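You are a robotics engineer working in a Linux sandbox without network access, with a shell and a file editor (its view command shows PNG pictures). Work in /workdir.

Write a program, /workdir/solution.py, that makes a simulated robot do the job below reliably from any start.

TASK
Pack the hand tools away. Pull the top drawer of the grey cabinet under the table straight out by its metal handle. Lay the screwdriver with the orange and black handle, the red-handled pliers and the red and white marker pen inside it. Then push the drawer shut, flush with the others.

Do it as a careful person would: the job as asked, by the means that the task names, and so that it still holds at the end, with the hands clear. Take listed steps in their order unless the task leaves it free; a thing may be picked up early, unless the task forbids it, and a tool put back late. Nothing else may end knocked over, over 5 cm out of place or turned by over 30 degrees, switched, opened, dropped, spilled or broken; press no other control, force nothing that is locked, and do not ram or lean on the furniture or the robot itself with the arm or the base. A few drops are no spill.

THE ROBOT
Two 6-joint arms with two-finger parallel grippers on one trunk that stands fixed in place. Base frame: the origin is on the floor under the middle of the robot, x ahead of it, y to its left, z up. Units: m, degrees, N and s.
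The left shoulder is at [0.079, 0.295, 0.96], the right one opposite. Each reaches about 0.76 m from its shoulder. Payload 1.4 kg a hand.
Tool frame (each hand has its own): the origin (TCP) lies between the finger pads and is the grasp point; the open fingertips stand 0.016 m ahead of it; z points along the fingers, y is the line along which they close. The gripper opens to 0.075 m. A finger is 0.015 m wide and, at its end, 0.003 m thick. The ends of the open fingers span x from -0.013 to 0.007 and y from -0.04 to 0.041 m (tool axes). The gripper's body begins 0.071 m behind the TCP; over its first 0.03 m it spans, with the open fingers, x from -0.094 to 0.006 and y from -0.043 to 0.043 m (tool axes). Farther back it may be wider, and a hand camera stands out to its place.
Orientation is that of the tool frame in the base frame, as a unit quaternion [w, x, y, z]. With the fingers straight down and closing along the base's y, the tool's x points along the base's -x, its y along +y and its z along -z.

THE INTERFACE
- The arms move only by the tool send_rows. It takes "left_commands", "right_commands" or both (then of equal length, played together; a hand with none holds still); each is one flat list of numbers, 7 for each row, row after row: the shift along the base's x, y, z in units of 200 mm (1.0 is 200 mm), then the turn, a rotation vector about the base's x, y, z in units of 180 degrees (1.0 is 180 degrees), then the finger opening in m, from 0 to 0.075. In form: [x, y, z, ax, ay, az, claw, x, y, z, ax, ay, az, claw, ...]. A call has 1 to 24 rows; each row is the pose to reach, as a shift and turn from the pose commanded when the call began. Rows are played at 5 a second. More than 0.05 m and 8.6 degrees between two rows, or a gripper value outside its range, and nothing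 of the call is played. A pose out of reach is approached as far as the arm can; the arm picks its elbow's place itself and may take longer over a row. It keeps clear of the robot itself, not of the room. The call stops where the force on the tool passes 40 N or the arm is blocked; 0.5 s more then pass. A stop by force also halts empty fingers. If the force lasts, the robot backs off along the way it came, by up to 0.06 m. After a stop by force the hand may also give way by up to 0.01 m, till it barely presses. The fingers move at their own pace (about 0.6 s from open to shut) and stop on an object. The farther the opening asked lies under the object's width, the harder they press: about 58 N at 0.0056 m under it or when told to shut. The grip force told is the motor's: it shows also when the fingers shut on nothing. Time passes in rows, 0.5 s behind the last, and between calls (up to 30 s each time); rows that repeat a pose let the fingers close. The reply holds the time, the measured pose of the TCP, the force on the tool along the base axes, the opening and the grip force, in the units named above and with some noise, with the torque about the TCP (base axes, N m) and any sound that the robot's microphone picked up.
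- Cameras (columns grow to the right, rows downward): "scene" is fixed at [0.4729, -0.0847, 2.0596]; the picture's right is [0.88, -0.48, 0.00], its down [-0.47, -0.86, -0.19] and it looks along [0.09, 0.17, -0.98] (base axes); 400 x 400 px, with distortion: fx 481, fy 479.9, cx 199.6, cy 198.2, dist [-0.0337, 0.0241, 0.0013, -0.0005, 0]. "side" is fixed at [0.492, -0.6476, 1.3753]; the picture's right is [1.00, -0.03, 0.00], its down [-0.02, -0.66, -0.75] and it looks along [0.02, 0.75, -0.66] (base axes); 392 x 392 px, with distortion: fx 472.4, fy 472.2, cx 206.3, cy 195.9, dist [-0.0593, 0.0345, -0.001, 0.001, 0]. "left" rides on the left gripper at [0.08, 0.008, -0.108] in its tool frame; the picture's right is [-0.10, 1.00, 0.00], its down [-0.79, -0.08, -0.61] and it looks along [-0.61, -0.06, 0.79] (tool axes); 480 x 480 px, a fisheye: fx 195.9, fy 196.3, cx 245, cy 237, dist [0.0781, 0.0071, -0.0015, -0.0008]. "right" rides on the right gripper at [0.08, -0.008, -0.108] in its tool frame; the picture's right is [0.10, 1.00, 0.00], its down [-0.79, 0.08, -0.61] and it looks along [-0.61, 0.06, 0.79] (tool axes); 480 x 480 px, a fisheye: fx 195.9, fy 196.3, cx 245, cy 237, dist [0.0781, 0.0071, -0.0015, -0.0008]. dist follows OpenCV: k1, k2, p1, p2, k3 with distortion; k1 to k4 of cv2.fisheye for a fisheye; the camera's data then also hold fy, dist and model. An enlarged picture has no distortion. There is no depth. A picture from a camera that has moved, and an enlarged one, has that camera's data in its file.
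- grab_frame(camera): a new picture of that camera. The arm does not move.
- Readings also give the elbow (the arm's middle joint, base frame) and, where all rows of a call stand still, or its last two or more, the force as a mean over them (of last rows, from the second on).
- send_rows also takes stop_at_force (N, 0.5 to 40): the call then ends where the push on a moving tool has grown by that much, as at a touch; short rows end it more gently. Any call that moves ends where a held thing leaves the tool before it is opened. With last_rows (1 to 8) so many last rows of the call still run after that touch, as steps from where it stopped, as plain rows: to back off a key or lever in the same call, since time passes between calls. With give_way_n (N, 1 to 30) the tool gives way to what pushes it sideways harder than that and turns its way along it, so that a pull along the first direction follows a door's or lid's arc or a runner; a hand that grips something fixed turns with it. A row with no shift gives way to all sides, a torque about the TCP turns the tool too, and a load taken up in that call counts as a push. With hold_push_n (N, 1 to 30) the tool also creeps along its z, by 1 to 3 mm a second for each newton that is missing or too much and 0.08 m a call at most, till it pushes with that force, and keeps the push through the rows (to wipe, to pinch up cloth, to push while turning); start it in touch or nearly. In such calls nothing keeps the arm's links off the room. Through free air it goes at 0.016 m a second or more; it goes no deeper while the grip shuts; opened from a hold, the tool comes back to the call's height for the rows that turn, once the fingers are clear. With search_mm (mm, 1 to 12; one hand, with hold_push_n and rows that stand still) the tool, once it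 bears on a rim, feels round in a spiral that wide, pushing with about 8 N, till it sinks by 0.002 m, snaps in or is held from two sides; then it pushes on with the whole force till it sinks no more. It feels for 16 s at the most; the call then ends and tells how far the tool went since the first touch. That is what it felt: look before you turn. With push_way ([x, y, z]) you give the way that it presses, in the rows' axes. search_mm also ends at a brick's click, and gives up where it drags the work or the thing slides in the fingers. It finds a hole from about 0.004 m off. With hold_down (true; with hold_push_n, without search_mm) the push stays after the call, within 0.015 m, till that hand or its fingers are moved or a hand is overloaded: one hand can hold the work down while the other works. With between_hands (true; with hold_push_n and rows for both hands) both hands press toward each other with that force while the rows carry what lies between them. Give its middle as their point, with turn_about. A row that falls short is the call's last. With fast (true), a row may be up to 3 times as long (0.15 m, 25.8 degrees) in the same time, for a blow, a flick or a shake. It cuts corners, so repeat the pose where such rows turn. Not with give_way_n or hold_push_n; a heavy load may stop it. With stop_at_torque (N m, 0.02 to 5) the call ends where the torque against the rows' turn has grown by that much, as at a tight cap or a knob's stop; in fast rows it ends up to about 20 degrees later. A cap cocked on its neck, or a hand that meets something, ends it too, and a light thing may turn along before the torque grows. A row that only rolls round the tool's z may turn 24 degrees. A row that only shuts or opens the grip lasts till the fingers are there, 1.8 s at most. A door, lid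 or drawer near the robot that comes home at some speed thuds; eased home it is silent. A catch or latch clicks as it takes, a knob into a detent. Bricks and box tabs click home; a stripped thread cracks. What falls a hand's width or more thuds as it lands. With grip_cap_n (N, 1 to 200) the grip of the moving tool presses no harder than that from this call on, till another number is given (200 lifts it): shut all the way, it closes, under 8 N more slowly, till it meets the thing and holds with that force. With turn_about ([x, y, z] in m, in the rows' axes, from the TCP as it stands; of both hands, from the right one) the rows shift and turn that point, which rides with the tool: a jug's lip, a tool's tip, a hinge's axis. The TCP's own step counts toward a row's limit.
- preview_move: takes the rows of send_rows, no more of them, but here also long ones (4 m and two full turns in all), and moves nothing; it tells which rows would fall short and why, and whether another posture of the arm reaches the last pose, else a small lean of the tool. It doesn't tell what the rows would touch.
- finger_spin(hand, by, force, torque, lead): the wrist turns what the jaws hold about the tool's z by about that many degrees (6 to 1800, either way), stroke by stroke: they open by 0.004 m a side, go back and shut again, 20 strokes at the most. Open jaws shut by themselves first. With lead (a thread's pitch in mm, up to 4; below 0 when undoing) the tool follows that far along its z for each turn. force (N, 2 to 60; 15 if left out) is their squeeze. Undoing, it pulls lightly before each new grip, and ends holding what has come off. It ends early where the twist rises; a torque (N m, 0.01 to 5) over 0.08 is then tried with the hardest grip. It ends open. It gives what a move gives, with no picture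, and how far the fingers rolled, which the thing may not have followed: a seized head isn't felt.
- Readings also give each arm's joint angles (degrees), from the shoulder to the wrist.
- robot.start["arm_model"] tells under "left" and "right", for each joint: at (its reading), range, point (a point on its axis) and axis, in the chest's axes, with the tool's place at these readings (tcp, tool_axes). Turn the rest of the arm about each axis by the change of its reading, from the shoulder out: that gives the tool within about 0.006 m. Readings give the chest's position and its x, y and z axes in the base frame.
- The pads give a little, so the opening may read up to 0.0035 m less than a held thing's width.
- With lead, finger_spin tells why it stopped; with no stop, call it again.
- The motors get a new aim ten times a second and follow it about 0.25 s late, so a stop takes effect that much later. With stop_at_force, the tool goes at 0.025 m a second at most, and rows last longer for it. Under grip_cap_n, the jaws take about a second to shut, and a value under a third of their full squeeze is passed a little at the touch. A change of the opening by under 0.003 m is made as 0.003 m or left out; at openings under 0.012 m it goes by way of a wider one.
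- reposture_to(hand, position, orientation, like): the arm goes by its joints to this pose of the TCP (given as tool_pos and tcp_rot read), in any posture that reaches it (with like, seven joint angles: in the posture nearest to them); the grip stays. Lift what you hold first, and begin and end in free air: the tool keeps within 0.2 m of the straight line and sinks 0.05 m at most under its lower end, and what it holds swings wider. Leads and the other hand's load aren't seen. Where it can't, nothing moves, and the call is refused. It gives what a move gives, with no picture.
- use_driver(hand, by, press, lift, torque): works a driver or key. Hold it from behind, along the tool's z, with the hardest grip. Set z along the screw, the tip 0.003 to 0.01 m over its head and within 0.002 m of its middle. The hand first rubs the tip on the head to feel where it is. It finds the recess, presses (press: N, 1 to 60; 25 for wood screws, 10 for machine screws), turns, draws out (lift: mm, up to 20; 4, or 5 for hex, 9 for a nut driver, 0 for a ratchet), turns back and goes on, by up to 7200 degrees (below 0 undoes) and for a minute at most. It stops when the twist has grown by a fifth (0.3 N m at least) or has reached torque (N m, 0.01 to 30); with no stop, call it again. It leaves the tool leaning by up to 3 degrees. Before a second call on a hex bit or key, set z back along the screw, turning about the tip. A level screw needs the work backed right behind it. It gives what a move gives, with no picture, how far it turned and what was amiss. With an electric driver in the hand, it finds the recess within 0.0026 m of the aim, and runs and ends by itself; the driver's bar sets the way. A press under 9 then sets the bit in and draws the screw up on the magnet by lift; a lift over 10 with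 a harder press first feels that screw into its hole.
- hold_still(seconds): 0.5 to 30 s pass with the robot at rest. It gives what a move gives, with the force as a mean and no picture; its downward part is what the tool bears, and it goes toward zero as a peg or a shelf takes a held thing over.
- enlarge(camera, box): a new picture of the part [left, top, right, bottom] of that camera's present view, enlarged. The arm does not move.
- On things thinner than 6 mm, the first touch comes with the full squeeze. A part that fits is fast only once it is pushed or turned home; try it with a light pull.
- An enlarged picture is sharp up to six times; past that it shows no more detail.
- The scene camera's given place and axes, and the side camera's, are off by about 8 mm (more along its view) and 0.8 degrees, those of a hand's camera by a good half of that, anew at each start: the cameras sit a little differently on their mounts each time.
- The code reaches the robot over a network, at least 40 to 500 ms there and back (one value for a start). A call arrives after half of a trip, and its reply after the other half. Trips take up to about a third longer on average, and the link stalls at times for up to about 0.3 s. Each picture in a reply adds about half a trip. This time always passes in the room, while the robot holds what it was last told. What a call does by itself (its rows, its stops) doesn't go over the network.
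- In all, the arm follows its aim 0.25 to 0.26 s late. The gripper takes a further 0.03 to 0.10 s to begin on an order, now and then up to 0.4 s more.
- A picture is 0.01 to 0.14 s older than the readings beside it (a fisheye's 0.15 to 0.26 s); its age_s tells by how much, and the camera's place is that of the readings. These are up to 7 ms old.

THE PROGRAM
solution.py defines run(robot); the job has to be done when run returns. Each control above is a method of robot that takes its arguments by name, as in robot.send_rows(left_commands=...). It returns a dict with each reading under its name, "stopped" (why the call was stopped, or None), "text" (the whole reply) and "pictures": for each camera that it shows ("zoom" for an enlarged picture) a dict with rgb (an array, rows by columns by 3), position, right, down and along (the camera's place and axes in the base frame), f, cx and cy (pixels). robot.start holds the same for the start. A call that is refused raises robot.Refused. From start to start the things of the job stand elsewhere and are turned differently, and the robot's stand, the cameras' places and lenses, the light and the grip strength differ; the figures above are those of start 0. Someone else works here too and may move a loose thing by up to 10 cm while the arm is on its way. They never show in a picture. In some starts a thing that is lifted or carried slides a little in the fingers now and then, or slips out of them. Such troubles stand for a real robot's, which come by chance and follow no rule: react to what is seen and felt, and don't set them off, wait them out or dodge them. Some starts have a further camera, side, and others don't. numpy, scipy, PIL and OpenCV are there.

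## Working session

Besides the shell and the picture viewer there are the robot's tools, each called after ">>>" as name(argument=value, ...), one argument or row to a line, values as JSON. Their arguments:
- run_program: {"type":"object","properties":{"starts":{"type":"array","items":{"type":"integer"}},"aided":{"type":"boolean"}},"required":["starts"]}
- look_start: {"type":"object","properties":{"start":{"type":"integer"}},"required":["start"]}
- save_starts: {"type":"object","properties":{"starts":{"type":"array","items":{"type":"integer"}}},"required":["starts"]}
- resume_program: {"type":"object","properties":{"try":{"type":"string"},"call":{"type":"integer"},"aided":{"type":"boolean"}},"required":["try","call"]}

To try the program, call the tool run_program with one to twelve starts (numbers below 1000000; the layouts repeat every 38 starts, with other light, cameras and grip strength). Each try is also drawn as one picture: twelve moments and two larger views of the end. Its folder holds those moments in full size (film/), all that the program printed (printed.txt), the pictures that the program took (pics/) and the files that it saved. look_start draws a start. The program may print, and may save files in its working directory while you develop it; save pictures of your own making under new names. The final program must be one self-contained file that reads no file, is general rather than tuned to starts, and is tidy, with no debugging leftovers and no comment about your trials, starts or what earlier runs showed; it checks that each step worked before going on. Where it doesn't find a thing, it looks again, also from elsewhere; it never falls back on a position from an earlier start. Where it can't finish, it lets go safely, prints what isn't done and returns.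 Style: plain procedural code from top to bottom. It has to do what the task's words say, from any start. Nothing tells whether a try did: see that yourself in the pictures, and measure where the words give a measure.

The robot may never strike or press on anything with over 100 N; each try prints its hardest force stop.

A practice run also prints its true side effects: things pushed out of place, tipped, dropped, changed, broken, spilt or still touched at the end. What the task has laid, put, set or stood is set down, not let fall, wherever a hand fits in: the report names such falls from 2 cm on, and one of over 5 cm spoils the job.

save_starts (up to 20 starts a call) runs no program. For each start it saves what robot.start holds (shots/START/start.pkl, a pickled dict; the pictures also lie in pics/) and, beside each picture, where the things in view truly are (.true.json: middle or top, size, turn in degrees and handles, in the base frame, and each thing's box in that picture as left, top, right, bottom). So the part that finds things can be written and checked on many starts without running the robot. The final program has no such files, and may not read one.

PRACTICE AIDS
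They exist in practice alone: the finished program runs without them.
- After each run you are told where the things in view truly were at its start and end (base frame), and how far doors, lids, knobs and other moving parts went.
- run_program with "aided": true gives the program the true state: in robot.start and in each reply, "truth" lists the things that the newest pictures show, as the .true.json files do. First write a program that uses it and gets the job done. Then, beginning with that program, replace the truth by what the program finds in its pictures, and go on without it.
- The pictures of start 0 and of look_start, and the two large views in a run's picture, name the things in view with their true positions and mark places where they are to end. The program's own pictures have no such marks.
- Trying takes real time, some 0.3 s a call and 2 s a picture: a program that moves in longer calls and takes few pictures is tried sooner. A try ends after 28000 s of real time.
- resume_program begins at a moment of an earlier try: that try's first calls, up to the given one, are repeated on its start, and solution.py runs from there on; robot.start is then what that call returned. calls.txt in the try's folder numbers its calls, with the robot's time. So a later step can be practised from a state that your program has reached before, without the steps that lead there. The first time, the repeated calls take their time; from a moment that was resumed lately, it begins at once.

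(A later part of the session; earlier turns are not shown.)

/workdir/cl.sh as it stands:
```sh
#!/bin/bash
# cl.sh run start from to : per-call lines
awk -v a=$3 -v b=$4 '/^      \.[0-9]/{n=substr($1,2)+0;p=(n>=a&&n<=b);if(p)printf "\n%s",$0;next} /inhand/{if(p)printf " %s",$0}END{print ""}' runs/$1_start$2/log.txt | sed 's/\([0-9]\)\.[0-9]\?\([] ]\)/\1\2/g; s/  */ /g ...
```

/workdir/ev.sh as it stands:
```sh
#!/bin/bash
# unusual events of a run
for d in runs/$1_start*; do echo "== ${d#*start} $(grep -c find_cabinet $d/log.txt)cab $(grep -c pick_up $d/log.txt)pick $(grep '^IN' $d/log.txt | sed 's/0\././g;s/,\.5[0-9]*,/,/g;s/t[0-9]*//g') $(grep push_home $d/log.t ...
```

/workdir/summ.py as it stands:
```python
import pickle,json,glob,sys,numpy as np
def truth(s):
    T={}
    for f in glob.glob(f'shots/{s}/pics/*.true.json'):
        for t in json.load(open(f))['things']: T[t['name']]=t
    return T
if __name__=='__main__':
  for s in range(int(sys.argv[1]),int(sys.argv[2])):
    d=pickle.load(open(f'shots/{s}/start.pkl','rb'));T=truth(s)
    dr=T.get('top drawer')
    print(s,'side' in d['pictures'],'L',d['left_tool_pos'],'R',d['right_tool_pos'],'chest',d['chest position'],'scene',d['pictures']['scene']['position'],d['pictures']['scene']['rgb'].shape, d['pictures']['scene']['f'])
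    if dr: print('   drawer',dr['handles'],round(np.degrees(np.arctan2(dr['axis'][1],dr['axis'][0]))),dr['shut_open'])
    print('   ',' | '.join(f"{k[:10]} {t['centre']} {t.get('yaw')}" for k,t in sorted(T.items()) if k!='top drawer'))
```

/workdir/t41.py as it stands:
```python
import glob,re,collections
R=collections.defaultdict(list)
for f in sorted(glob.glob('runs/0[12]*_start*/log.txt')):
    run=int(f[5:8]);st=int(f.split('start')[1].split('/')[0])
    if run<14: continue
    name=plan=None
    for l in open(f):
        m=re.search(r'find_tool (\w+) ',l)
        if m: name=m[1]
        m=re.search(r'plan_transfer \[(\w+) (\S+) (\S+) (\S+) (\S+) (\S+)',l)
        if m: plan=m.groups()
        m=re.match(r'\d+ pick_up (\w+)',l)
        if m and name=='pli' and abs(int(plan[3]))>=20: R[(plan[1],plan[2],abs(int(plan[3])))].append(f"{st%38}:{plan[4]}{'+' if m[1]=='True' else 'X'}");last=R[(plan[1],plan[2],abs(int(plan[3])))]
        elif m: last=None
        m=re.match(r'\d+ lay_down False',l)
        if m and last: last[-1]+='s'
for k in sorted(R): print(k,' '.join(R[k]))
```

View /workdir/runs/038_start190/film.png

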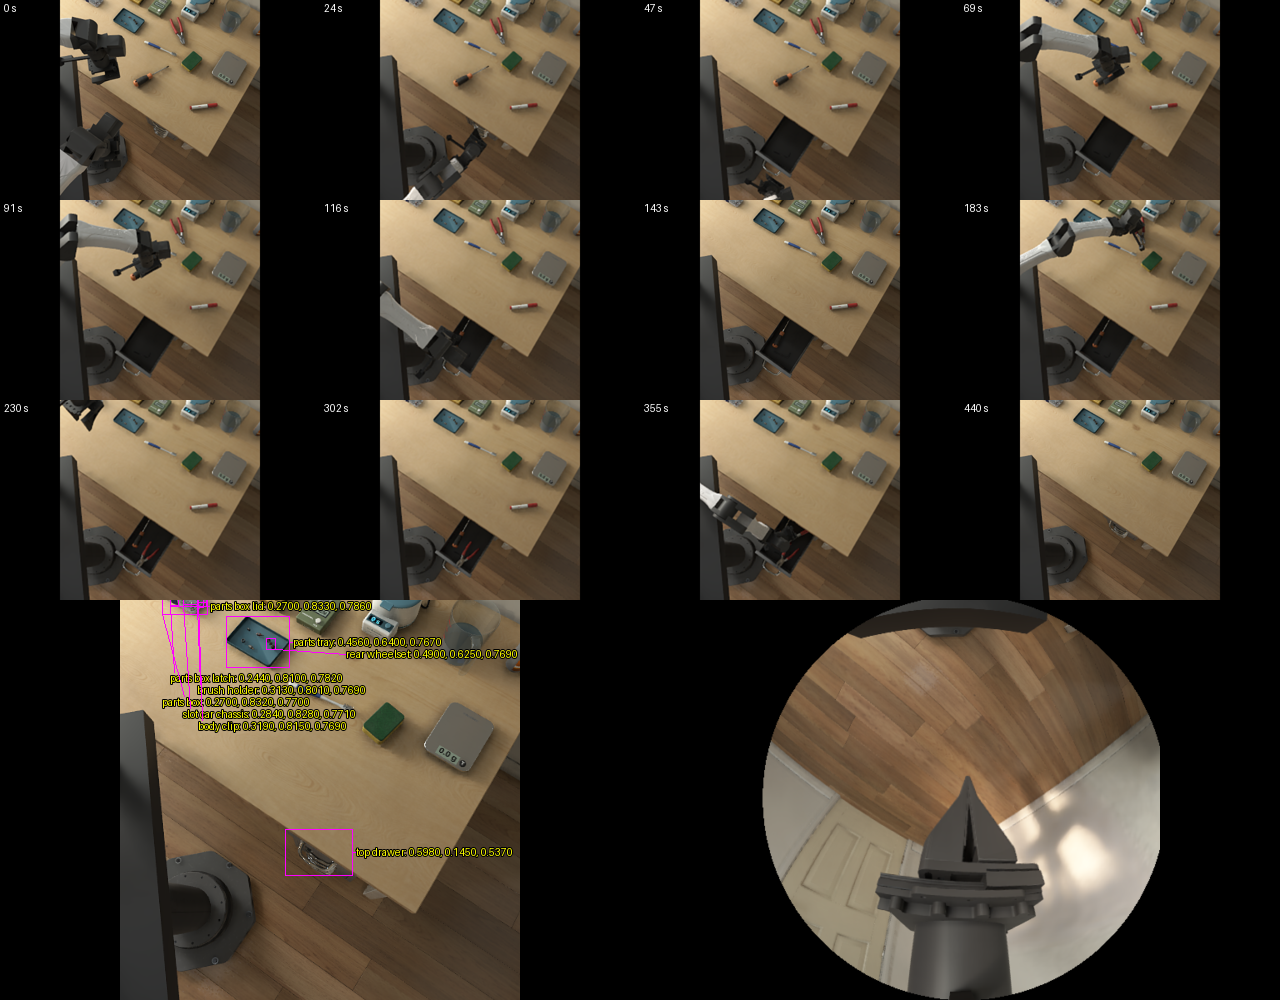

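```bash
cd /workdir && ./ev.sh 038 | cut -c1-220; grep -n "force" runs/038_start161/calls.txt | head -5 | cut -c1-300; cat src/a_head.py
```

```text
== 152 2cab 4pick IN <.075,-.058,-176> <.081,.029,2> <.042,-.023,-178> <.170,-.001,101> .2914 True (-0.031 0.063 0.577)
 !! 101 run/pack_tool/lay_down/carry/follow stopped in row 4 (left hand): the held thing left the tool; the comman
 101 lay_down False TRUE<-.353,-.189,.770,27>t3
 ## moved 159 marker pen [-52. 15. .] 1.0
== 161 2cab 5pick IN <.078,-.036,-158> <.113,.037,-161> <.139,-.056,4> <.173,-.002,99> .2947 True (-0.027 0.066 0.574)
 !! 104 run/pack_tool/pick_up/nudge/reach stopped in row 1 (left hand): the force on the tool passed its limit a
== 169 2cab 5pick IN <.069,-.031,-162> <.098,.030,-9> <.145,-.052,18> <.177,-.001,99> .2978 True (-0.021 0.079 0.572)
== 190 2cab 5pick IN <.070,-.064,-174> <.166,.026,-3> <.037,.033,149> <.170,.000,100> .2908
IN <-.189,-.064,-174> <-.093,.026,-3> <-.221,.032,149> <-.088,.001,100> .0322 False (0.005 0.047 0.569)
False (0.004 0.060 0.563)
 !! 95 run/pack_tool/pick_up/nudge/reach stopped in row 1 (left hand): the force on the tool passed its limit a
 !! 104 run/pack_tool/pick_up/nudge/reach stopped in row 1 (left hand): the force on the tool passed its limit a
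 !! 115 run/pack_tool/lay_down/carry/follow stopped in row 15 (left hand): the held thing left the tool; the comma
 116 lay_down False TRUE<.166,.023,.562,-1>t31
 !! 204 run/shut_drawer/push_home/nudge/reach stopped in row 2 (right hand): the force on the tool passed its limit 
 205 push_home False (.005 .047 .569)
 206 shut_drawer False 
 !! 213 run/shut_drawer/push_home/nudge/reach stopped in row 2 (right hand): the force on the tool passed its limit 
 215 push_home False (.004 .060 .563)
 216 shut_drawer False 
== 199 2cab 5pick IN <.068,-.024,-169> <.105,.035,-160> <.009,.006,-75> <.170,-.001,100> .2906 True (-0.019 0.071 0.560)
 ## moved 25 cross screwdriver [ 58. -16. .] 1.0
 !! 103 run/pack_tool/pick_up/nudge/reach stopped in row 1 (left hand): the force on the tool passed its limit a
== 245 2cab 7pick IN <.071,-.031,-164> <.101,.047,-1> <.040,-.011,14> <.182,.006,99> .3031 True (-0.020 0.074 0.566)
 !! 137 run/pack_tool/pick_up/nudge/reach stopped in row 1 (left hand): the force on the tool passed its limit a
 !! 145 run/pack_tool/pick_up/nudge/reach stopped in row 1 (left hand): the force on the tool passed its limit a
 !! 155 run/pack_tool/lay_down/carry/follow stopped in row 7 (left hand): the held thing left the tool; the comman
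 155 lay_down False TRUE<-.454,-.140,.768,61>t1
"""Packs the screwdriver, the pliers and the marker pen into the cabinet's top drawer.

Lengths are in metres and angles in degrees. A tool's place is (x, y, yaw) of its middle. The
cabinet's frame has its origin on the floor under the shut top handle; its axes point out along
the runners, across the front, and up.
"""
from itertools import product
from types import SimpleNamespace

import cv2
import numpy as np
from scipy import ndimage
from scipy.spatial import cKDTree
from scipy.spatial.transform import Rotation

UP = np.array([0.0, 0.0, 1.0])
SIDE = {"left": 1, "right": -1}

# Furniture.
TABLE_Z = 0.76
TABLE_LIP = 0.013        # the table's edge overhangs the shut handle by this
HANDLE_Z = 0.552
HANDLE_OUT = 0.042       # from a drawer's front to the middle of its bar
FRONT_THICK = 0.018
FRONT_HALF = 0.117
FRONT_TOP_Z = 0.598
DRAWER_PITCH = 0.096
DRAWER_TRAVEL = 0.315
DRAWER_HALF = 0.10
DRAWER_DEEP = 0.342
DRAWER_FLOOR_Z = 0.516
DRAWER_WALL_Z = 0.586

# Tools, drawn from above as strokes (x0, y0, x1, y1, half width, colour); x runs along the tool.
RED, ORANGE, WHITE = (165, 45, 45), (210, 115, 62), (205, 195, 185)
BLACK, CHROME, STEEL = (58, 52, 48), (95, 84, 70), (135, 127, 118)
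WOOD, DRAWER_GREY = (160, 128, 88), (48, 45, 41)
STROKES = {
    "screwdriver": [(-0.100, 0, -0.080, 0, 0.015, ORANGE), (-0.080, 0, -0.045, 0, 0.016, BLACK),
                    (-0.045, 0, -0.021, 0, 0.014, BLACK), (-0.021, 0, 0.002, 0, 0.012, ORANGE),
                    (0.002, 0, 0.089, 0, 0.003, CHROME), (0.089, 0, 0.101, 0, 0.003, BLACK)],
    "pliers": [(-0.086, 0.020, -0.025, 0.020, 0.007, RED), (-0.026, 0.020, 0.017, 0.014, 0.007, RED),
               (-0.086, -0.020, -0.025, -0.020, 0.007, RED), (-0.026, -0.020, 0.017, -0.014, 0.007, RED),
               (0.025, 0, 0.066, 0, 0.012, STEEL), (0.066, 0, 0.086, 0, 0.009, STEEL)],
    "marker": [(-0.0675, 0, -0.059, 0, 0.009, RED), (-0.059, 0, 0.018, 0, 0.009, WHITE),
               (0.018, 0, 0.0675, 0, 0.009, RED)],
}
HALF_HEIGHT = {"screwdriver": 0.016, "pliers": 0.008, "marker": 0.009}
ANCHOR = {"screwdriver": (-0.01, 0), "pliers": (-0.03, 0.02), "marker": (0.04, 0)}    # a red or orange spot
HINGE_X = {"pliers": 0.036}
SURE_MATCH = {"screwdriver": 0.5, "pliers": 0.5, "marker": 0.6}    # beyond what other things score
FAIR_MATCH = 0.47        # enough for a tool that is known to lie close by
TINT_WEIGHTS = np.float32([1, 1, 0.3])

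# Where a tool may be gripped: (x, y, slope of the gripped part, width, finger opening, cost).
GRIP_SPOTS = {
    "screwdriver": [(x, 0, 0, width, 0.07, cost)
                    for x, width, cost in ((-0.05, 0.031, 0.0), (-0.035, 0.028, 0.1), (-0.065, 0.031, 0.2))],
    "pliers": [(-0.005, 0, 0, 0.048, 0.075, 0.0), (-0.03, 0, 0, 0.054, 0.075, 0.5)]
    + [(x, side * y, side * slope, 0.015, 0.04, cost) for side in (-1, 1)
       for x, y, slope, cost in ((-0.015, 0.0185, -0.12, 1.0), (-0.04, 0.02, -0.02, 1.3), (-0.065, 0.02, 0, 2.0))],
    "marker": [(x, 0, 0, 0.018, 0.055, (x / 0.04) ** 2 + (x / 0.044) ** 6) for x in np.linspace(-0.054, 0.054, 9)],
}
LANES = {"screwdriver": 0.045, "pliers": 0.035, "marker": 0.0}    # wished distance from the drawer's middle
RELAY_COST, AWKWARD_COST = 3.0, 12.0
SETBACK_COSTS = np.array([0.3, 0.3, 0.6, 0, 0])    # for sharing hand, flip, spot, lean or pitch with a failed grip
GRIP_STAGES = (5, 12, 25, 200)    # newtons; a sudden grip would jerk the tool against its neighbours
LET_GO = 0.012           # the fingers open by this much to let go

# An arm's joints are its swing, shoulder and elbow, and its wrist's pitch, yaw and roll.
ARM_BASE = np.array([0.06, 0.3, 0.96])
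SHOULDER_OUT, UPPER_ARM, ELBOW_OFFSET, FOREARM, WRIST = 0.02, 0.264, 0.06, 0.245, 0.074
WRIST_TO_TCP = np.array([0.044, 0.0, 0.1663])
LONGEST_CHORD = 0.509    # from shoulder to wrist, with the elbow still bent
LOWEST = np.array([-140, -60, 2, -86, -86, -116])
HIGHEST = np.array([140, 116, 172, 86, 86, 116])
PARKED = {"left": (80, 15, 90, 75, 0, 0), "right": (-90, 15, 90, 75, 0, 0)}
FINGERS_DOWN = np.diag([-1.0, 1.0, -1.0, 1.0])
FINGERTIP = 0.016
HAND_CAMERA = (0.08, 0.0, -0.108)

# A hand's shape, as balls (x, y, z, radius) in its tool frame; a finger's y counts from its pad.
FINGER_BALLS = np.array([(0, 0.004, -0.003, 0.006), (-0.022, 0.006, -0.018, 0.008), (-0.003, 0.009, -0.025, 0.009),
                         (-0.006, 0.014, -0.052, 0.014), (-0.048, 0.009, -0.042, 0.01), (-0.086, 0.004, -0.054, 0.009)])
BODY_BALLS = np.array([(x, y, -0.076, 0.015) for x in (-0.083, -0.005) for y in (-0.032, 0.032)]
                      + [(-0.044, 0, -0.11, 0.03), (-0.044, 0, -0.166, 0.035), (0.04, 0, -0.11, 0.01),
                         (0.084, 0, -0.114, 0.016)])
ROBOT_BOXES = np.array([[(-0.1, -0.445, 0.775), (0.18, 0.445, 0.895)], [(-0.1, -0.1, 0.0), (0.1, 0.1, 0.8)]])
FINGER_OUTLINE = np.array([(0.006, 0.0192, -0.04), (0.006, 0.0074, -0.012), (0.006, 0.0024, 0.016),
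                           (0.006, 0.0007, 0.016), (-0.007, 0.0007, 0.016), (-0.0336, 0.0007, -0.02)])
FINGER_ROOT = np.array([(0.006, 0.029, -0.055), (-0.03, 0.029, -0.07), (-0.094, 0, -0.05)])

SLOW, STEADY, BRISK = 0.012, 0.02, 0.032    # metres to a row
CARRY_HEIGHT = 0.078
HIGH_LOOK, LOW_LOOK = 0.13, 0.05
```

```bash
cd /workdir && sed -i "s#runs/0\[12\]\*_start#runs/0[1-9]*_start#" t41.py && python3 t41.py; ./cl.sh 038 190 92 117 | cut -c1-200
```

```text
('0', '2', 20) 17:30+
('0', '2', 25) 24:30+ 3:40X 24:35+
('0', '3', 25) 3:40X
('0', '3', 30) 3:25X 3:25X 3:25X 3:25X 26:-5+
('0', '4', 25) 3:40+ 3:35X 3:35X 3:40+s 3:45+s
('0', '4', 30) 3:25X 3:20X 3:20X 3:20X 3:20X 3:20X 3:20X 3:20X 3:25+ 3:25X
('0', '4', 40) 3:25+ 3:25+ 3:30+s 3:25+ 3:25+
('0', '5', 25) 6:5+
('0', '5', 30) 4:10+ 4:20+ 4:10+ 4:20+ 15:5+s
('180', '2', 25) 1:40+
('180', '2', 30) 3:-15X 3:-20X 3:-15X 3:-10X 3:-10X 3:-10X 3:-10X 9:40+ 25:35+ 9:40+ 9:40+
('180', '3', 25) 17:20+
('180', '3', 30) 3:-5X 3:-5X 3:-5X 3:-10X
('180', '4', 30) 3:-10X 3:-15+ 3:-10+ 3:-15+ 3:-20+ 3:-10+ 3:-10+
('180', '5', 20) 6:30+ 25:35+ 28:25+
('180', '5', 30) 15:30+s
('180', '5', 40) 0:40+s 17:15+ 0:40+s 17:15+s
('180', '6', 25) 6:25+

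 .92 l1 [728 537 790] lag [5 3 23] rot [0 -1 0] F [-7 -2 4] gap 0.0398 0 [-16 82 32 16 117 74]
 .93 l1 [729 537 790] lag [6 4 26] rot [0 -1 0] F [3 0 4] gap 0.0398 0 [-16 82 32 16 117 74]
 .94 l1 [729 537 790] lag [6 4 29] rot [0 -1 0] F [4 0 5] gap 0.0398 0 [-16 82 32 15 117 74]
 .95 l1 [730 537 789] lag [7 5 30] rot [1 -2 0] F [2 0 0] gap 0.0328 0 [-16 82 32 15 118 74]
 .96 l1 [730 537 789] lag [1 0 3] rot [0 -0 -0] F [4 1 0] gap 0.0328 0 [-16 82 32 14 118 74]
 .97 l1 [730 538 788] lag [1 0 5] rot [0 -0 0] F [2 0 1] gap 0.0328 0 [-16 82 32 14 118 74]
 .98 l1 [730 538 788] lag [1 1 8] rot [0 -0 0] F [5 0 0] gap 0.0328 0 [-16 82 32 14 118 74]
 .99 l1 [730 538 788] lag [1 1 11] rot [0 -0 0] F [-2 -1 2] gap 0.0328 0 [-16 82 32 14 118 74]
 .100 l1 [731 537 788] lag [2 0 14] rot [0 -0 0] F [-0 -0 3] gap 0.0328 0 [-16 82 32 13 118 74]
 .101 l1 [730 538 785] lag [2 1 13] rot [0 -0 -0] F [-4 -2 4] gap 0.0257 0 [-16 82 33 13 118 74]
 .102 l1 [731 537 785] lag [3 1 16] rot [0 -0 -0] F [-14 -4 3] gap 0.0257 0 [-16 83 33 12 118 74]
 .103 l1 [732 538 785] lag [4 2 19] rot [0 -1 0] F [-9 -2 5] gap 0.0257 0 [-16 83 32 13 118 74]
 .104 l1 [733 540 784] lag [5 4 20] rot [0 -1 0] F [6 1 -0] gap 0.0187 0 [-16 83 33 11 118 74]
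 .105 l1 [733 540 784] lag [1 0 2] rot [0 -0 0] F [6 1 0] gap 0.0187 0 [-16 83 33 11 118 74]
 .106 l1 [733 540 784] lag [1 0 5] rot [0 -0 -0] F [1 0 2] gap 0.0187 0 [-16 83 33 10 118 74]
 .107 l1 [733 540 783] lag [1 0 8] rot [0 -0 -0] F [2 0 1] gap 0.0187 0 [-16 83 33 10 118 74]
 .108 l1 [734 540 783] lag [2 -0 10] rot [0 -0 0] F [-8 -2 4] gap 0.0187 0 [-16 83 33 10 118 74]
 .109 l6 [734 540 782] lag [2 0 10] rot [0 -0 -0] F [4 1 2] gap 0.014 7 [-16 83 34 9 118 74] ih [9 -21 5] 0 1
 .110 l6 [734 540 782] lag [2 0 10] rot [0 -0 -0] F [-3 -0 1] gap 0.0138 10 [-16 83 34 9 118 74] ih [9 -21 5] 0 1
 .111 l6 [734 540 782] lag [2 0 10] rot [0 -0 -0] F [-6 -0 2] gap 0.0135 21 [-16 83 33 10 118 74] ih [9 -21 5] 0 1
 .112 l6 [734 540 782] lag [2 -0 10] rot [0 -0 -0] F [-4 -2 2] gap 0.013 58 [-16 83 33 10 118 74] ih [8 -21 5] 0 1
 .113 l8 [664 518 866] lag [-7 -1 -25] rot [-1 3 -0] F [3 1 -4] gap 0.013 57 [-16 68 33 44 119 73] ih [6 -9 3] -12 20
 .114 l24 [554 64 845] lag [-10 4 -10] rot [-0 3 -0] F [-2 2 -1] gap 0.013 58 [29 40 91 13 116 69] ih [6 -12 2] -12 20
 .115 l19 [433 -75 754] lag [-1 -3 89] rot [-0 0 -0] F [0 0 0] gap 0 4 [53 52 92 9 129 93] ih [10 32 -174] -1 31
 .116 l4 [433 -69 845] lag [-1 2 -10] rot [0 0 -0] F [0 -0 -2] gap 0 5 [52 40 89 25 129 92] ih [15 60 -262] -1 31
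 .117 l24 [322 551 933] lag [2 2 -4] rot [0 0 -0] F [4 3 0] gap 0 5 [-42 22 88 63 102 27] ih [402 584 -192] -34 31
```

```bash
cd /workdir && ls runs | tail -3 && diff src_bak_024/d_plan.py src/d_plan.py; cat mock.py
```

```text
038_start190
038_start199
038_start245
16c16
<     """The cost of putting a hand at each pose; infinite where it cannot go."""
---
>     """The cost of lowering a hand to each pose; infinite where it cannot go."""
19,20c19,20
<     balls = body_balls(hand, joints, opening)
<     room = clearance(job, *balls)
---
>     middles, radii = body_balls(hand, joints, opening)
>     room = np.minimum(clearance(job, middles, radii), clearance(job, middles + 0.04 * UP, radii))
22c22,23
<     costs[reached] = (np.where(room.min(-1) > 0.001, crowding(room, 0.02), np.inf)
---
>     free = np.delete(room, [0, len(FINGER_BALLS)], 1).min(1) > 0.001    # only the fingertips may touch
>     costs[reached] = (np.where(free, crowding(room, 0.02), np.inf)
24c25
<                       + crowding(clutter_room(job, *balls), 0.012)
---
>                       + crowding(clutter_room(job, middles, radii), 0.012)
26c27
<                       + 2 * crowding(joints[:, 2:3], 65))
---
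>                       + 2 * crowding(joints[:, 2:3], 65) + 6 * crowding(joints[:, 2:3], 38))
47c48,50
<     costs += (pitch / 45) ** 2 + 2.5 * uneven ** 2 + 0.5 * uneven
---
>     eye_x, eye_y, eye_z = moved(holds, [HAND_CAMERA])[:, 0].T
>     grazing = np.maximum(np.hypot(eye_x, eye_y) / (eye_z + LOW_LOOK) - 1.8, 0)
>     costs += (pitch / 45) ** 2 + 2.5 * uneven ** 2 + 0.5 * uneven + 6 * grazing
78c81
<     inward, across, yaw = grid((0, 0.03, 0.06), np.arange(-0.3, 0.16, 0.03), (-15, 0, 15, 165, 180, 195))
---
>     inward, across, yaw = grid((0, 0.03, 0.06), np.arange(-0.3, 0.16, 0.03), range(0, 360, 15))
81,82c84,85
<     stop_costs = costs.min() + RELAY_COST + 20 * (stretch - stretch.min()) + cramped(stops)
<     return np.vstack([places, stops]), np.r_[costs, stop_costs]
---
>     stop_costs = RELAY_COST + 20 * (stretch - stretch.min()) + 2 * np.sin(np.radians(yaw)) ** 2 + cramped(stops)
>     return np.vstack([places, stops]), np.r_[costs, costs.min() + stop_costs]
"""kinematic mock with truth perception"""
import sys,time,pickle,traceback
import sol_dev as S
from sol_dev import *
from summ import truth
N={'screwdriver':'cross screwdriver','pliers':'pliers','marker':'marker pen'}
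class Refused(Exception): pass
class Mock:
    Refused=Refused
    def __init__(s,n,rng=None):
        s.start=pickle.load(open(f'shots/{n}/start.pkl','rb'));T=truth(n);H=T['top drawer']['handles'][0]
        s.cab=pose_of(H[0],H[1],0,-135);s.P={k:pose_of(*T[N[k]]['centre'][:2],TABLE_Z,T[N[k]]['yaw']) for k in N}
        if rng:
            for k in N:
                while True:
                    p=shifted(s.P[k],[*rng.uniform(-.07,.07,2),0])@pose_of(0,0,0,rng.uniform(-180,180) if k!='pliers' else rng.uniform(-30,30))
                    if (np.linalg.inv(s.cab)@p)[0,3]<-0.04 and np.hypot(p[0,3]-.06,p[1,3]-.3)<0.715 and p[0,3]>0.19: break
                s.P[k]=p
        s.r=dict(s.start);s.r['stopped']=None;s.r['text']=''
        s.pose={h:read_pose(SimpleNamespace(reading=s.r),h) for h in SIDE};s.held={};s.pulled=0.;s.worst=(1,'');s.calls=0;s.rows=0;s.self=(1,'');s.over=(0,'');s.jump=(0,'')
    def hold_still(s,seconds): return dict(s.r)
    def grab_frame(s,camera): return dict(pictures=s.start['pictures'])
    def enlarge(s,camera,box): return dict(pictures=dict(zoom=s.start['pictures'][camera]))
    def send_rows(s,left_commands=None,right_commands=None,**kw):
        h='left' if left_commands else 'right';rows=np.reshape(left_commands or right_commands,(-1,7));assert len(rows)<=24
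        s.calls+=1;s.rows+=len(rows)
        d=np.diff(np.vstack([np.zeros(7),rows]),axis=0)
        assert np.linalg.norm(d[:,:3],axis=1).max()*.2<0.05 and np.linalg.norm(d[:,3:6],axis=1).max()*180<8.6,(np.linalg.norm(d[:,:3],axis=1).max()*.2,np.linalg.norm(d[:,3:6],axis=1).max()*180)
        p0=s.pose[h];where='/'.join(f.name for f in traceback.extract_stack()[2:-2])
        for row in rows:
            p=shifted(p0,row[:3]*.2);p[:3,:3]=Rotation.from_rotvec(row[3:6]*np.pi).as_matrix()@p0[:3,:3]
            s.jump=max(s.jump,(round(abs(joints_for(h,p)[0]-joints_for(h,s.pose[h])[0]).max()),where));s.pose[h]=p
            L=np.linalg.inv(s.cab)@p;g=row[6]
            push='shut_drawer' in where
            if push and L[2,3]<.61:
                tip=moved(L,[(0,0,.016)])[0,0]+HANDLE_OUT;s.pulled=max(0,min(s.pulled,tip-.006));p=shifted(p,s.cab[:3,0]*max(0,-tip))
            if g==0 and h not in s.held and not push and 'park' not in where:
                if np.linalg.norm(L[:3,3]-[s.pulled,0,HANDLE_Z])<0.02: s.held[h]=('bar',None)
                for k in N:
                    if np.linalg.norm(moved(s.P[k],tool_balls(k)[:,:3])-p[:3,3],axis=1).min()<0.04: s.held[h]=(k,None)
            if g>0 and h in s.held:
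                k=s.held.pop(h)[0]
                if k in N: P=s.P[k];s.P[k]=pose_of(*P[:3,3],np.degrees(np.arctan2(P[1,0],P[0,0])))
            if h in s.held: g={'bar':.012,'marker':.018,'pliers':.015,'screwdriver':.03}[s.held[h][0]]
            if h in s.held and s.held[h][0]=='pliers' and abs((np.linalg.inv(s.P['pliers'])@p)[1,3])<.008: g=.048
            floor=TABLE_Z if L[0,3]<TABLE_LIP and L[2,3]>0.7 else DRAWER_FLOOR_Z
            low=moved(p,[(x,y*g/2,.016) for x in(-.005,.006) for y in(-1,1)])[:,2].min()
            p=shifted(p,UP*max(0,floor-low));load=[]
            if h in s.held:
                k,rel=s.held[h]
                if k=='bar':
                    s.pulled=float(np.clip(L[0,3],0,.315));p=shifted(p,s.cab[:3,0]*(s.pulled-L[0,3]))
                else:
                    if rel is None or low<floor: rel=np.linalg.inv(p)@shifted(s.P[k],UP*(floor-s.P[k][2,3]));s.held[h]=(k,rel)
                    s.P[k]=p@rel;b=tool_balls(k);b[:,:3]=moved(rel,b[:,:3]);b[:,3]-=0.004;load=[b]
                    c=(np.linalg.inv(s.cab)@s.P[k])[:3,3]
                    if c[0]>0: s.over=max(s.over,(round(max(abs(c[1]),c[0]-s.pulled+0.16),3),k))
            q,ok=joints_for(h,p);m,r=body_balls(h,q,g,load)
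            c=box_distance(moved(np.linalg.inv(s.cab),m),furniture_boxes(s.pulled))-r
            s.worst=min(s.worst,(round(c.min(),3),f'b{c.argmin()} '+where));c=box_distance(m,ROBOT_BOXES)-r
            s.self=min(s.self,(round(c.min(),3),f'b{c.argmin()} '+where))
        s.r[h+'_tool_pos']=p[:3,3].tolist();s.r[h+'_tcp_rot']=np.roll(Rotation.from_matrix(p[:3,:3]).as_quat(),1).tolist();s.r[h+'_finger_gap']=g;s.r[h+'_force']=[0,0,700*max(0,floor-low)]
        return dict(s.r)
PL=[];_ld=S.lay_down
def ld(job,tool,p):
    G=np.linalg.inv(job.cabinet)@p.goal;PL.append(f'{p.hand[0]}{p.cost:.0f}'+('>' if G[2,3]>.7 else f'({G[0,3]*100:.0f},{G[1,3]*100:.0f},{np.degrees(np.arctan2(G[1,0],G[0,0])):.0f})'));return _ld(job,tool,p)
S.lay_down=ld
def one(n,rng=None):
    m=Mock(n,rng)
    S.find_table_edge=lambda pic:(0.6,45.,-m.cab[:3,3]@m.cab[:3,0]-TABLE_LIP+(rng.uniform(-.035,.035) if rng else 0))
    S.find_cabinet=lambda *a:(m.cab,0.8);S.find_drawer=lambda *a:0.
    S.find_tool=lambda pic,name,near,*a,**k:SimpleNamespace(name=name,place=m.P[name],splay=0,score=0.8*(abs(m.P[name][2,3]-near[2,3])<0.05))
    def nc(job,pic,tool):
        job.table_things=np.vstack([moved(m.P[k],np.insert(tool_pattern(k,WOOD,0.004,0)[0],2,.012,axis=1)) for k in N if k!=tool.name])
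    S.print=lambda t:None if 'three' in t else print(n,t)
    S.note_clutter=nc;t=time.time();err=''
    try: S.run(m)
    except Exception as e: err=repr(e)+'/'.join(f.name for f in traceback.extract_tb(e.__traceback__)[2:])
    err+=' '.join(PL);PL.clear()
    f=lambda w:f'{w[0]} {w[1]}'
    print(n,'in' if all(p[2,3]<.6 for p in m.P.values()) else 'NOT',round(m.pulled,3) or '',err,'ROOM '+f(m.worst) if m.worst[0]<-0.0025 else '','SELF '+f(m.self) if m.self[0]<0.005 else '','OVER '+f(m.over) if m.over[0]>0.07 else '','JUMP '+f(m.jump) if m.jump[0]>15 else '',flush=True)
if __name__=='__main__':
    rng=np.random.default_rng(int(sys.argv[3])) if len(sys.argv)>3 else None
    for n in range(int(sys.argv[1]),38,int(sys.argv[2])): one(n,rng)
```

```bash
cd /workdir && cat > t42.py <<'E'
import glob,re,collections
R=collections.defaultdict(list)
for f in sorted(glob.glob('runs/0*_start*/log.txt')):
    run=int(f[5:8]);st=int(f.split('start')[1].split('/')[0])
    if run<16: continue
    name=plan=last=None; fs=0
    for l in open(f):
        m=re.search(r'find_tool (\w+) ',l)
        if m: name=m[1]
        m=re.search(r'plan_transfer \[(\w+) (\S+) (\S+) (\S+) (\S+) (\S+)',l)
        if m: plan=m.groups(); fs=0
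        if 'pick_up' in l and 'force on the tool' in l: fs+=1
        m=re.match(r'\d+ pick_up (\w+)',l)
        if m and name=='pli':
            last=R[st%38]; last.append(f"r{run}[{plan[0]}{plan[1]} s{plan[2]} l{plan[3]} p{plan[4]} c{plan[5]}]{'F'*fs}{'+' if m[1]=='True' else 'X'}")
        elif m: last=None
        m=re.match(r'\d+ lay_down False',l)
        if m and last: last[-1]+='s'
for k in sorted(R):
    if k!=3: print(k,' '.join(R[k]))
E
python3 t42.py | cut -c1-330
```

```text
0 r21[left0 s2 l15 p-15 c2.7]+ r38[left180 s5 l-40 p40 c8.5]+s r38[left0 s2 l10 p-10 c2.5]+ r38[left180 s5 l-40 p40 c8.5]FF+s
1 r21[left180 s2 l25 p40 c4.9]+
4 r21[left0 s5 l-30 p10 c4.7]+ r22[left0 s5 l-30 p20 c4.9]+ r22[left0 s5 l-30 p10 c4.7]+ r29[left0 s5 l-30 p20 c4.9]+
5 r17[left0 s2 l10 p20 c1.9]+ r21[left0 s2 l10 p15 c1.9]+ r21[left0 s2 l10 p15 c1.9]+
6 r16[left180 s5 l20 p30 c3.7]+ r16[right0 s0 l0 p35 c0.9]+ r22[left180 s6 l25 p25 c4.4]+ r22[right0 s5 l0 p30 c1.9]+ r29[left0 s5 l-25 p5 c3.8]+ r29[right0 s0 l0 p35 c1.0]+
7 r16[left0 s2 l5 p15 c1.7]+ r22[left180 s2 l-10 p10 c1.8]+
8 r22[left0 s5 l-15 p5 c2.5]+
9 r22[left180 s2 l30 p40 c5.9]+ r38[left180 s2 l30 p40 c5.8]F+ r38[left180 s2 l30 p40 c5.8]F+
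10 r29[left0 s2 l15 p35 c3.1]+ r29[right0 s0 l0 p35 c0.9]+
11 r29[left0 s2 l10 p40 c3.2]+ r29[right0 s0 l0 p35 c0.9]+
13 r17[left180 s2 l-10 p5 c2.1]+
15 r29[left0 s5 l-30 p5 c5.5]F+s r29[left180 s5 l30 p30 c7.2]+s r29[left180 s0 l0 p20 c2.3]+s r29[left180 s2 l5 p25 c3.2]+ r29[right180 s0 l0 p35 c1.2]+
16 r17[left180 s2 l-15 p25 c2.7]+
17 r29[left0 s2 l20 p30 c3.7]+ r38[left180 s5 l-40 p15 c7.2]+ r38[left180 s5 l-40 p15 c7.2]FF+s r38[left180 s3 l-25 p20 c4.9]+
20 r17[left0 s2 l15 p20 c2.4]X r17[left180 s3 l0 p20 c2.0]+ r21[left0 s2 l10 p30 c2.2]+
21 r17[left0 s5 l-15 p5 c2.4]X r17[left180 s5 l15 p35 c4.0]+ r21[left0 s5 l-15 p10 c2.4]+
24 r17[left0 s2 l25 p30 c4.5]+ r29[left0 s2 l25 p35 c4.7]+
25 r16[left180 s5 l20 p35 c3.9]+ r29[left180 s2 l30 p35 c6.0]F+
26 r29[left0 s3 l30 p-5 c5.4]+
27 r17[left180 s5 l15 p15 c2.3]+
28 r17[left180 s5 l20 p25 c3.5]+
30 r16[left0 s3 l0 p45 c2.9]+ r16[left0 s0 l0 p25 c0.5]+
31 r17[left0 s5 l0 p35 c2.1]+
32 r17[left0 s5 l0 p25 c2.0]+
33 r16[left180 s2 l-5 p40 c2.4]+s r16[left180 s0 l0 p25 c1.6]+s r16[left180 s0 l0 p25 c2.6]+
34 r17[left0 s5 l-10 p10 c2.1]+
36 r17[left180 s0 l0 p40 c1.5]+s r17[left180 s0 l0 p40 c2.4]+
37 r16[left180 s0 l0 p20 c0.4]+
```

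```bash
cd /workdir && cat t37.py; cat src/c_arm.py
```

```text
import sol_dev as S
from sol_dev import *
from summ import truth
H=truth(3)['top drawer']['handles'][0]
job=SimpleNamespace(cabinet=pose_of(H[0],H[1],0,-135),pulled=.29,setbacks={k:[] for k in STROKES},clutter=cKDTree(np.zeros((1,3))))
for off in ((0,0),(.016,.027)):
  t=SimpleNamespace(name='pliers',splay=0.03,place=pose_of(.754,.474,.76,-49)@pose_of(*off,0))
  for nearer in (0,.01,.02,.035):
    print(off,nearer,[(*g.traits[1:].tolist(),round(float(g.cost),1)) for g in possible_grips(job,t,shifted(t.place,-nearer*t.place[:3,3]*[1,1,0]))][:6])
  p=plan_transfer(job,t,True); print(p.traits,p.cost)


# ---------------------------------------------------------------- the arms' geometry

def joints_for(hand, poses):
    """Joint angles that come nearest to the poses of a hand, and whether they reach them."""
    x, y, z = np.moveaxis(poses[..., :3, :3], -1, 0)
    wrist = poses[..., :3, 3] - poses[..., :3, :3] @ WRIST_TO_TCP - ARM_BASE * [1, SIDE[hand], 1]
    swing = np.arctan2(wrist[..., 1], wrist[..., 0])
    cos, sin = np.cos(swing), np.sin(swing)
    dip = np.pi - np.arctan2(z[..., 0] * cos + z[..., 1] * sin, -z[..., 2])
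    out = np.hypot(wrist[..., 0], wrist[..., 1]) - SHOULDER_OUT - WRIST * np.sin(dip)
    up = wrist[..., 2] - WRIST * np.cos(dip)
    chord, lower = np.clip(np.hypot(out, up), 0.05, LONGEST_CHORD), np.hypot(FOREARM, ELBOW_OFFSET)
    shoulder = np.arctan2(out, up) - np.arccos((UPPER_ARM ** 2 + chord ** 2 - lower ** 2) / (2 * UPPER_ARM * chord))
    elbow = np.arccos((chord ** 2 - UPPER_ARM ** 2 - lower ** 2) / (2 * UPPER_ARM * lower))
    elbow = elbow + np.arctan2(ELBOW_OFFSET, FOREARM)
    normal = np.stack([-np.cos(dip) * cos, -np.cos(dip) * sin, np.sin(dip)], -1)
    yaw = np.arcsin(np.clip(z[..., 1] * cos - z[..., 0] * sin, -1, 1))
    roll = np.arctan2((y * normal).sum(-1), -(x * normal).sum(-1))
    joints = np.degrees(np.stack([swing, shoulder, elbow, dip - shoulder - elbow, yaw, roll], -1))
    allowed = np.clip(joints, LOWEST, HIGHEST)
    return allowed, (allowed == joints).all(-1) & (chord == np.hypot(out, up))


def arm_at(hand, joints):
    """The hand's poses at these joint angles, and the middles of balls along the arm."""
    swing, shoulder, elbow, pitch, yaw, roll = np.moveaxis(np.radians(joints), -1, 0)[..., None]
    out = np.cos(swing) * [1, 0, 0] + np.sin(swing) * [0, 1, 0]
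    sideways = np.cross(UP, out)

    def way(dip):
        return out * np.sin(dip) + UP * np.cos(dip)

    bend = ARM_BASE * [1, SIDE[hand], 1] + SHOULDER_OUT * out + UPPER_ARM * way(shoulder)
    knuckle = bend + ELBOW_OFFSET * way(shoulder + elbow - np.pi / 2)
    cuff = knuckle + FOREARM * way(shoulder + elbow)
    ahead, normal = way(shoulder + elbow + pitch), way(shoulder + elbow + pitch - np.pi / 2)
    wrist, beside = cuff + WRIST * ahead, sideways * np.cos(yaw) - ahead * np.sin(yaw)
    poses = np.tile(np.eye(4), out.shape[:-1] + (1, 1))
    poses[..., :3, 0] = beside * np.sin(roll) - normal * np.cos(roll)
    poses[..., :3, 1] = beside * np.cos(roll) + normal * np.sin(roll)
    poses[..., :3, 2] = ahead * np.cos(yaw) + sideways * np.sin(yaw)
    poses[..., :3, 3] = wrist + poses[..., :3, :3] @ WRIST_TO_TCP
    forearm = [start + share * (cuff - start) for start in (bend, knuckle) for share in (0, 0.35, 0.6, 0.8)]
    return poses, np.stack(forearm + [cuff, wrist + 0.062 * normal], -2)


def pose_at(hand, joints):
    return arm_at(hand, joints)[0]


def finger_balls(opening, side):
    return (FINGER_BALLS + [0, opening / 2, 0, 0]) * [1, side, 1, 1]


def tool_balls(name):
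    """A tool's shape as balls in its own frame, whose origin lies on the surface under it."""
    balls = []
    for x0, y0, x1, y1, half, _ in STROKES[name]:
        inset = min(half, (x1 - x0) / 2)
        for x, y in np.linspace((x0 + inset, y0), (x1 - inset, y1), 1 + int((x1 - x0) / 0.03)):
            balls.append((x, y, HALF_HEIGHT[name], half))
    return np.array(balls)


def load_balls(name):
    """The room that a held tool may take up, since it never sits quite where it was meant to."""
    balls = tool_balls(name)
    ends = [balls[side * balls[:, 0] == (side * balls[:, 0]).max()] + [side * 0.02, 0, 0, 0] for side in (-1, 1)]
    return np.vstack([balls, *ends])


def furniture_boxes(pulled):
    """The table, the cabinet and its drawer as boxes (low corner, high corner) in the cabinet's frame."""
    front, wall = pulled - HANDLE_OUT, DRAWER_HALF + 0.01
    return np.array([[(-2, -2, TABLE_Z - 0.03), (TABLE_LIP, 2, TABLE_Z)],
                     [(-2, -wall, 0), (front, wall, DRAWER_FLOOR_Z)],
                     [(-2, -2, FRONT_TOP_Z), (-HANDLE_OUT, 2, TABLE_Z - 0.03)],
                     [(-2, DRAWER_HALF, 0), (front, wall, DRAWER_WALL_Z)],
                     [(-2, -wall, 0), (front, -DRAWER_HALF, DRAWER_WALL_Z)],
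                     [(front - FRONT_THICK, -FRONT_HALF, 0), (front, FRONT_HALF, FRONT_TOP_Z)],
                     [(-2, -wall, 0), (front - FRONT_THICK - DRAWER_DEEP, wall, DRAWER_WALL_Z)]])


def box_distance(points, boxes):
    """Distance of points to the nearest box; below zero inside one."""
    nearest, coordinates = np.inf, np.moveaxis(points, -1, 0).reshape(3, -1)
    for low, high in boxes[..., None]:
        outside = np.maximum(low - coordinates, coordinates - high)
        nearest = np.minimum(nearest, np.sqrt((np.maximum(outside, 0) ** 2).sum(0)) + np.minimum(outside.max(0), 0))
    return nearest.reshape(points.shape[:-1])


def body_balls(hand, joints, opening, load=()):
    """Middles and radii of the balls of an arm, its hand and the hand's load."""
    poses, arm = arm_at(hand, joints)
    own = np.vstack([finger_balls(opening, 1), finger_balls(opening, -1), BODY_BALLS, *load])
    return np.concatenate([moved(poses, own[:, :3]), arm], -2), np.r_[own[:, 3], np.full(arm.shape[-2], 0.034)]


def in_cabinet(job, points):
    """Points of the base frame, expressed in the cabinet's frame."""
    return (points - job.cabinet[:3, 3]) @ job.cabinet[:3, :3]


def clearance(job, middles, radii):
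    """Free room between each ball and the furniture or the robot's trunk."""
    furniture = box_distance(in_cabinet(job, middles), furniture_boxes(job.pulled))
    return np.minimum(furniture, box_distance(middles, ROBOT_BOXES)) - radii


def crowding(room, wished):
    """A cost that grows as the room around the balls falls short of the wished room."""
    return (np.maximum(1 - room / wished, 0) ** 2).sum(-1)
```

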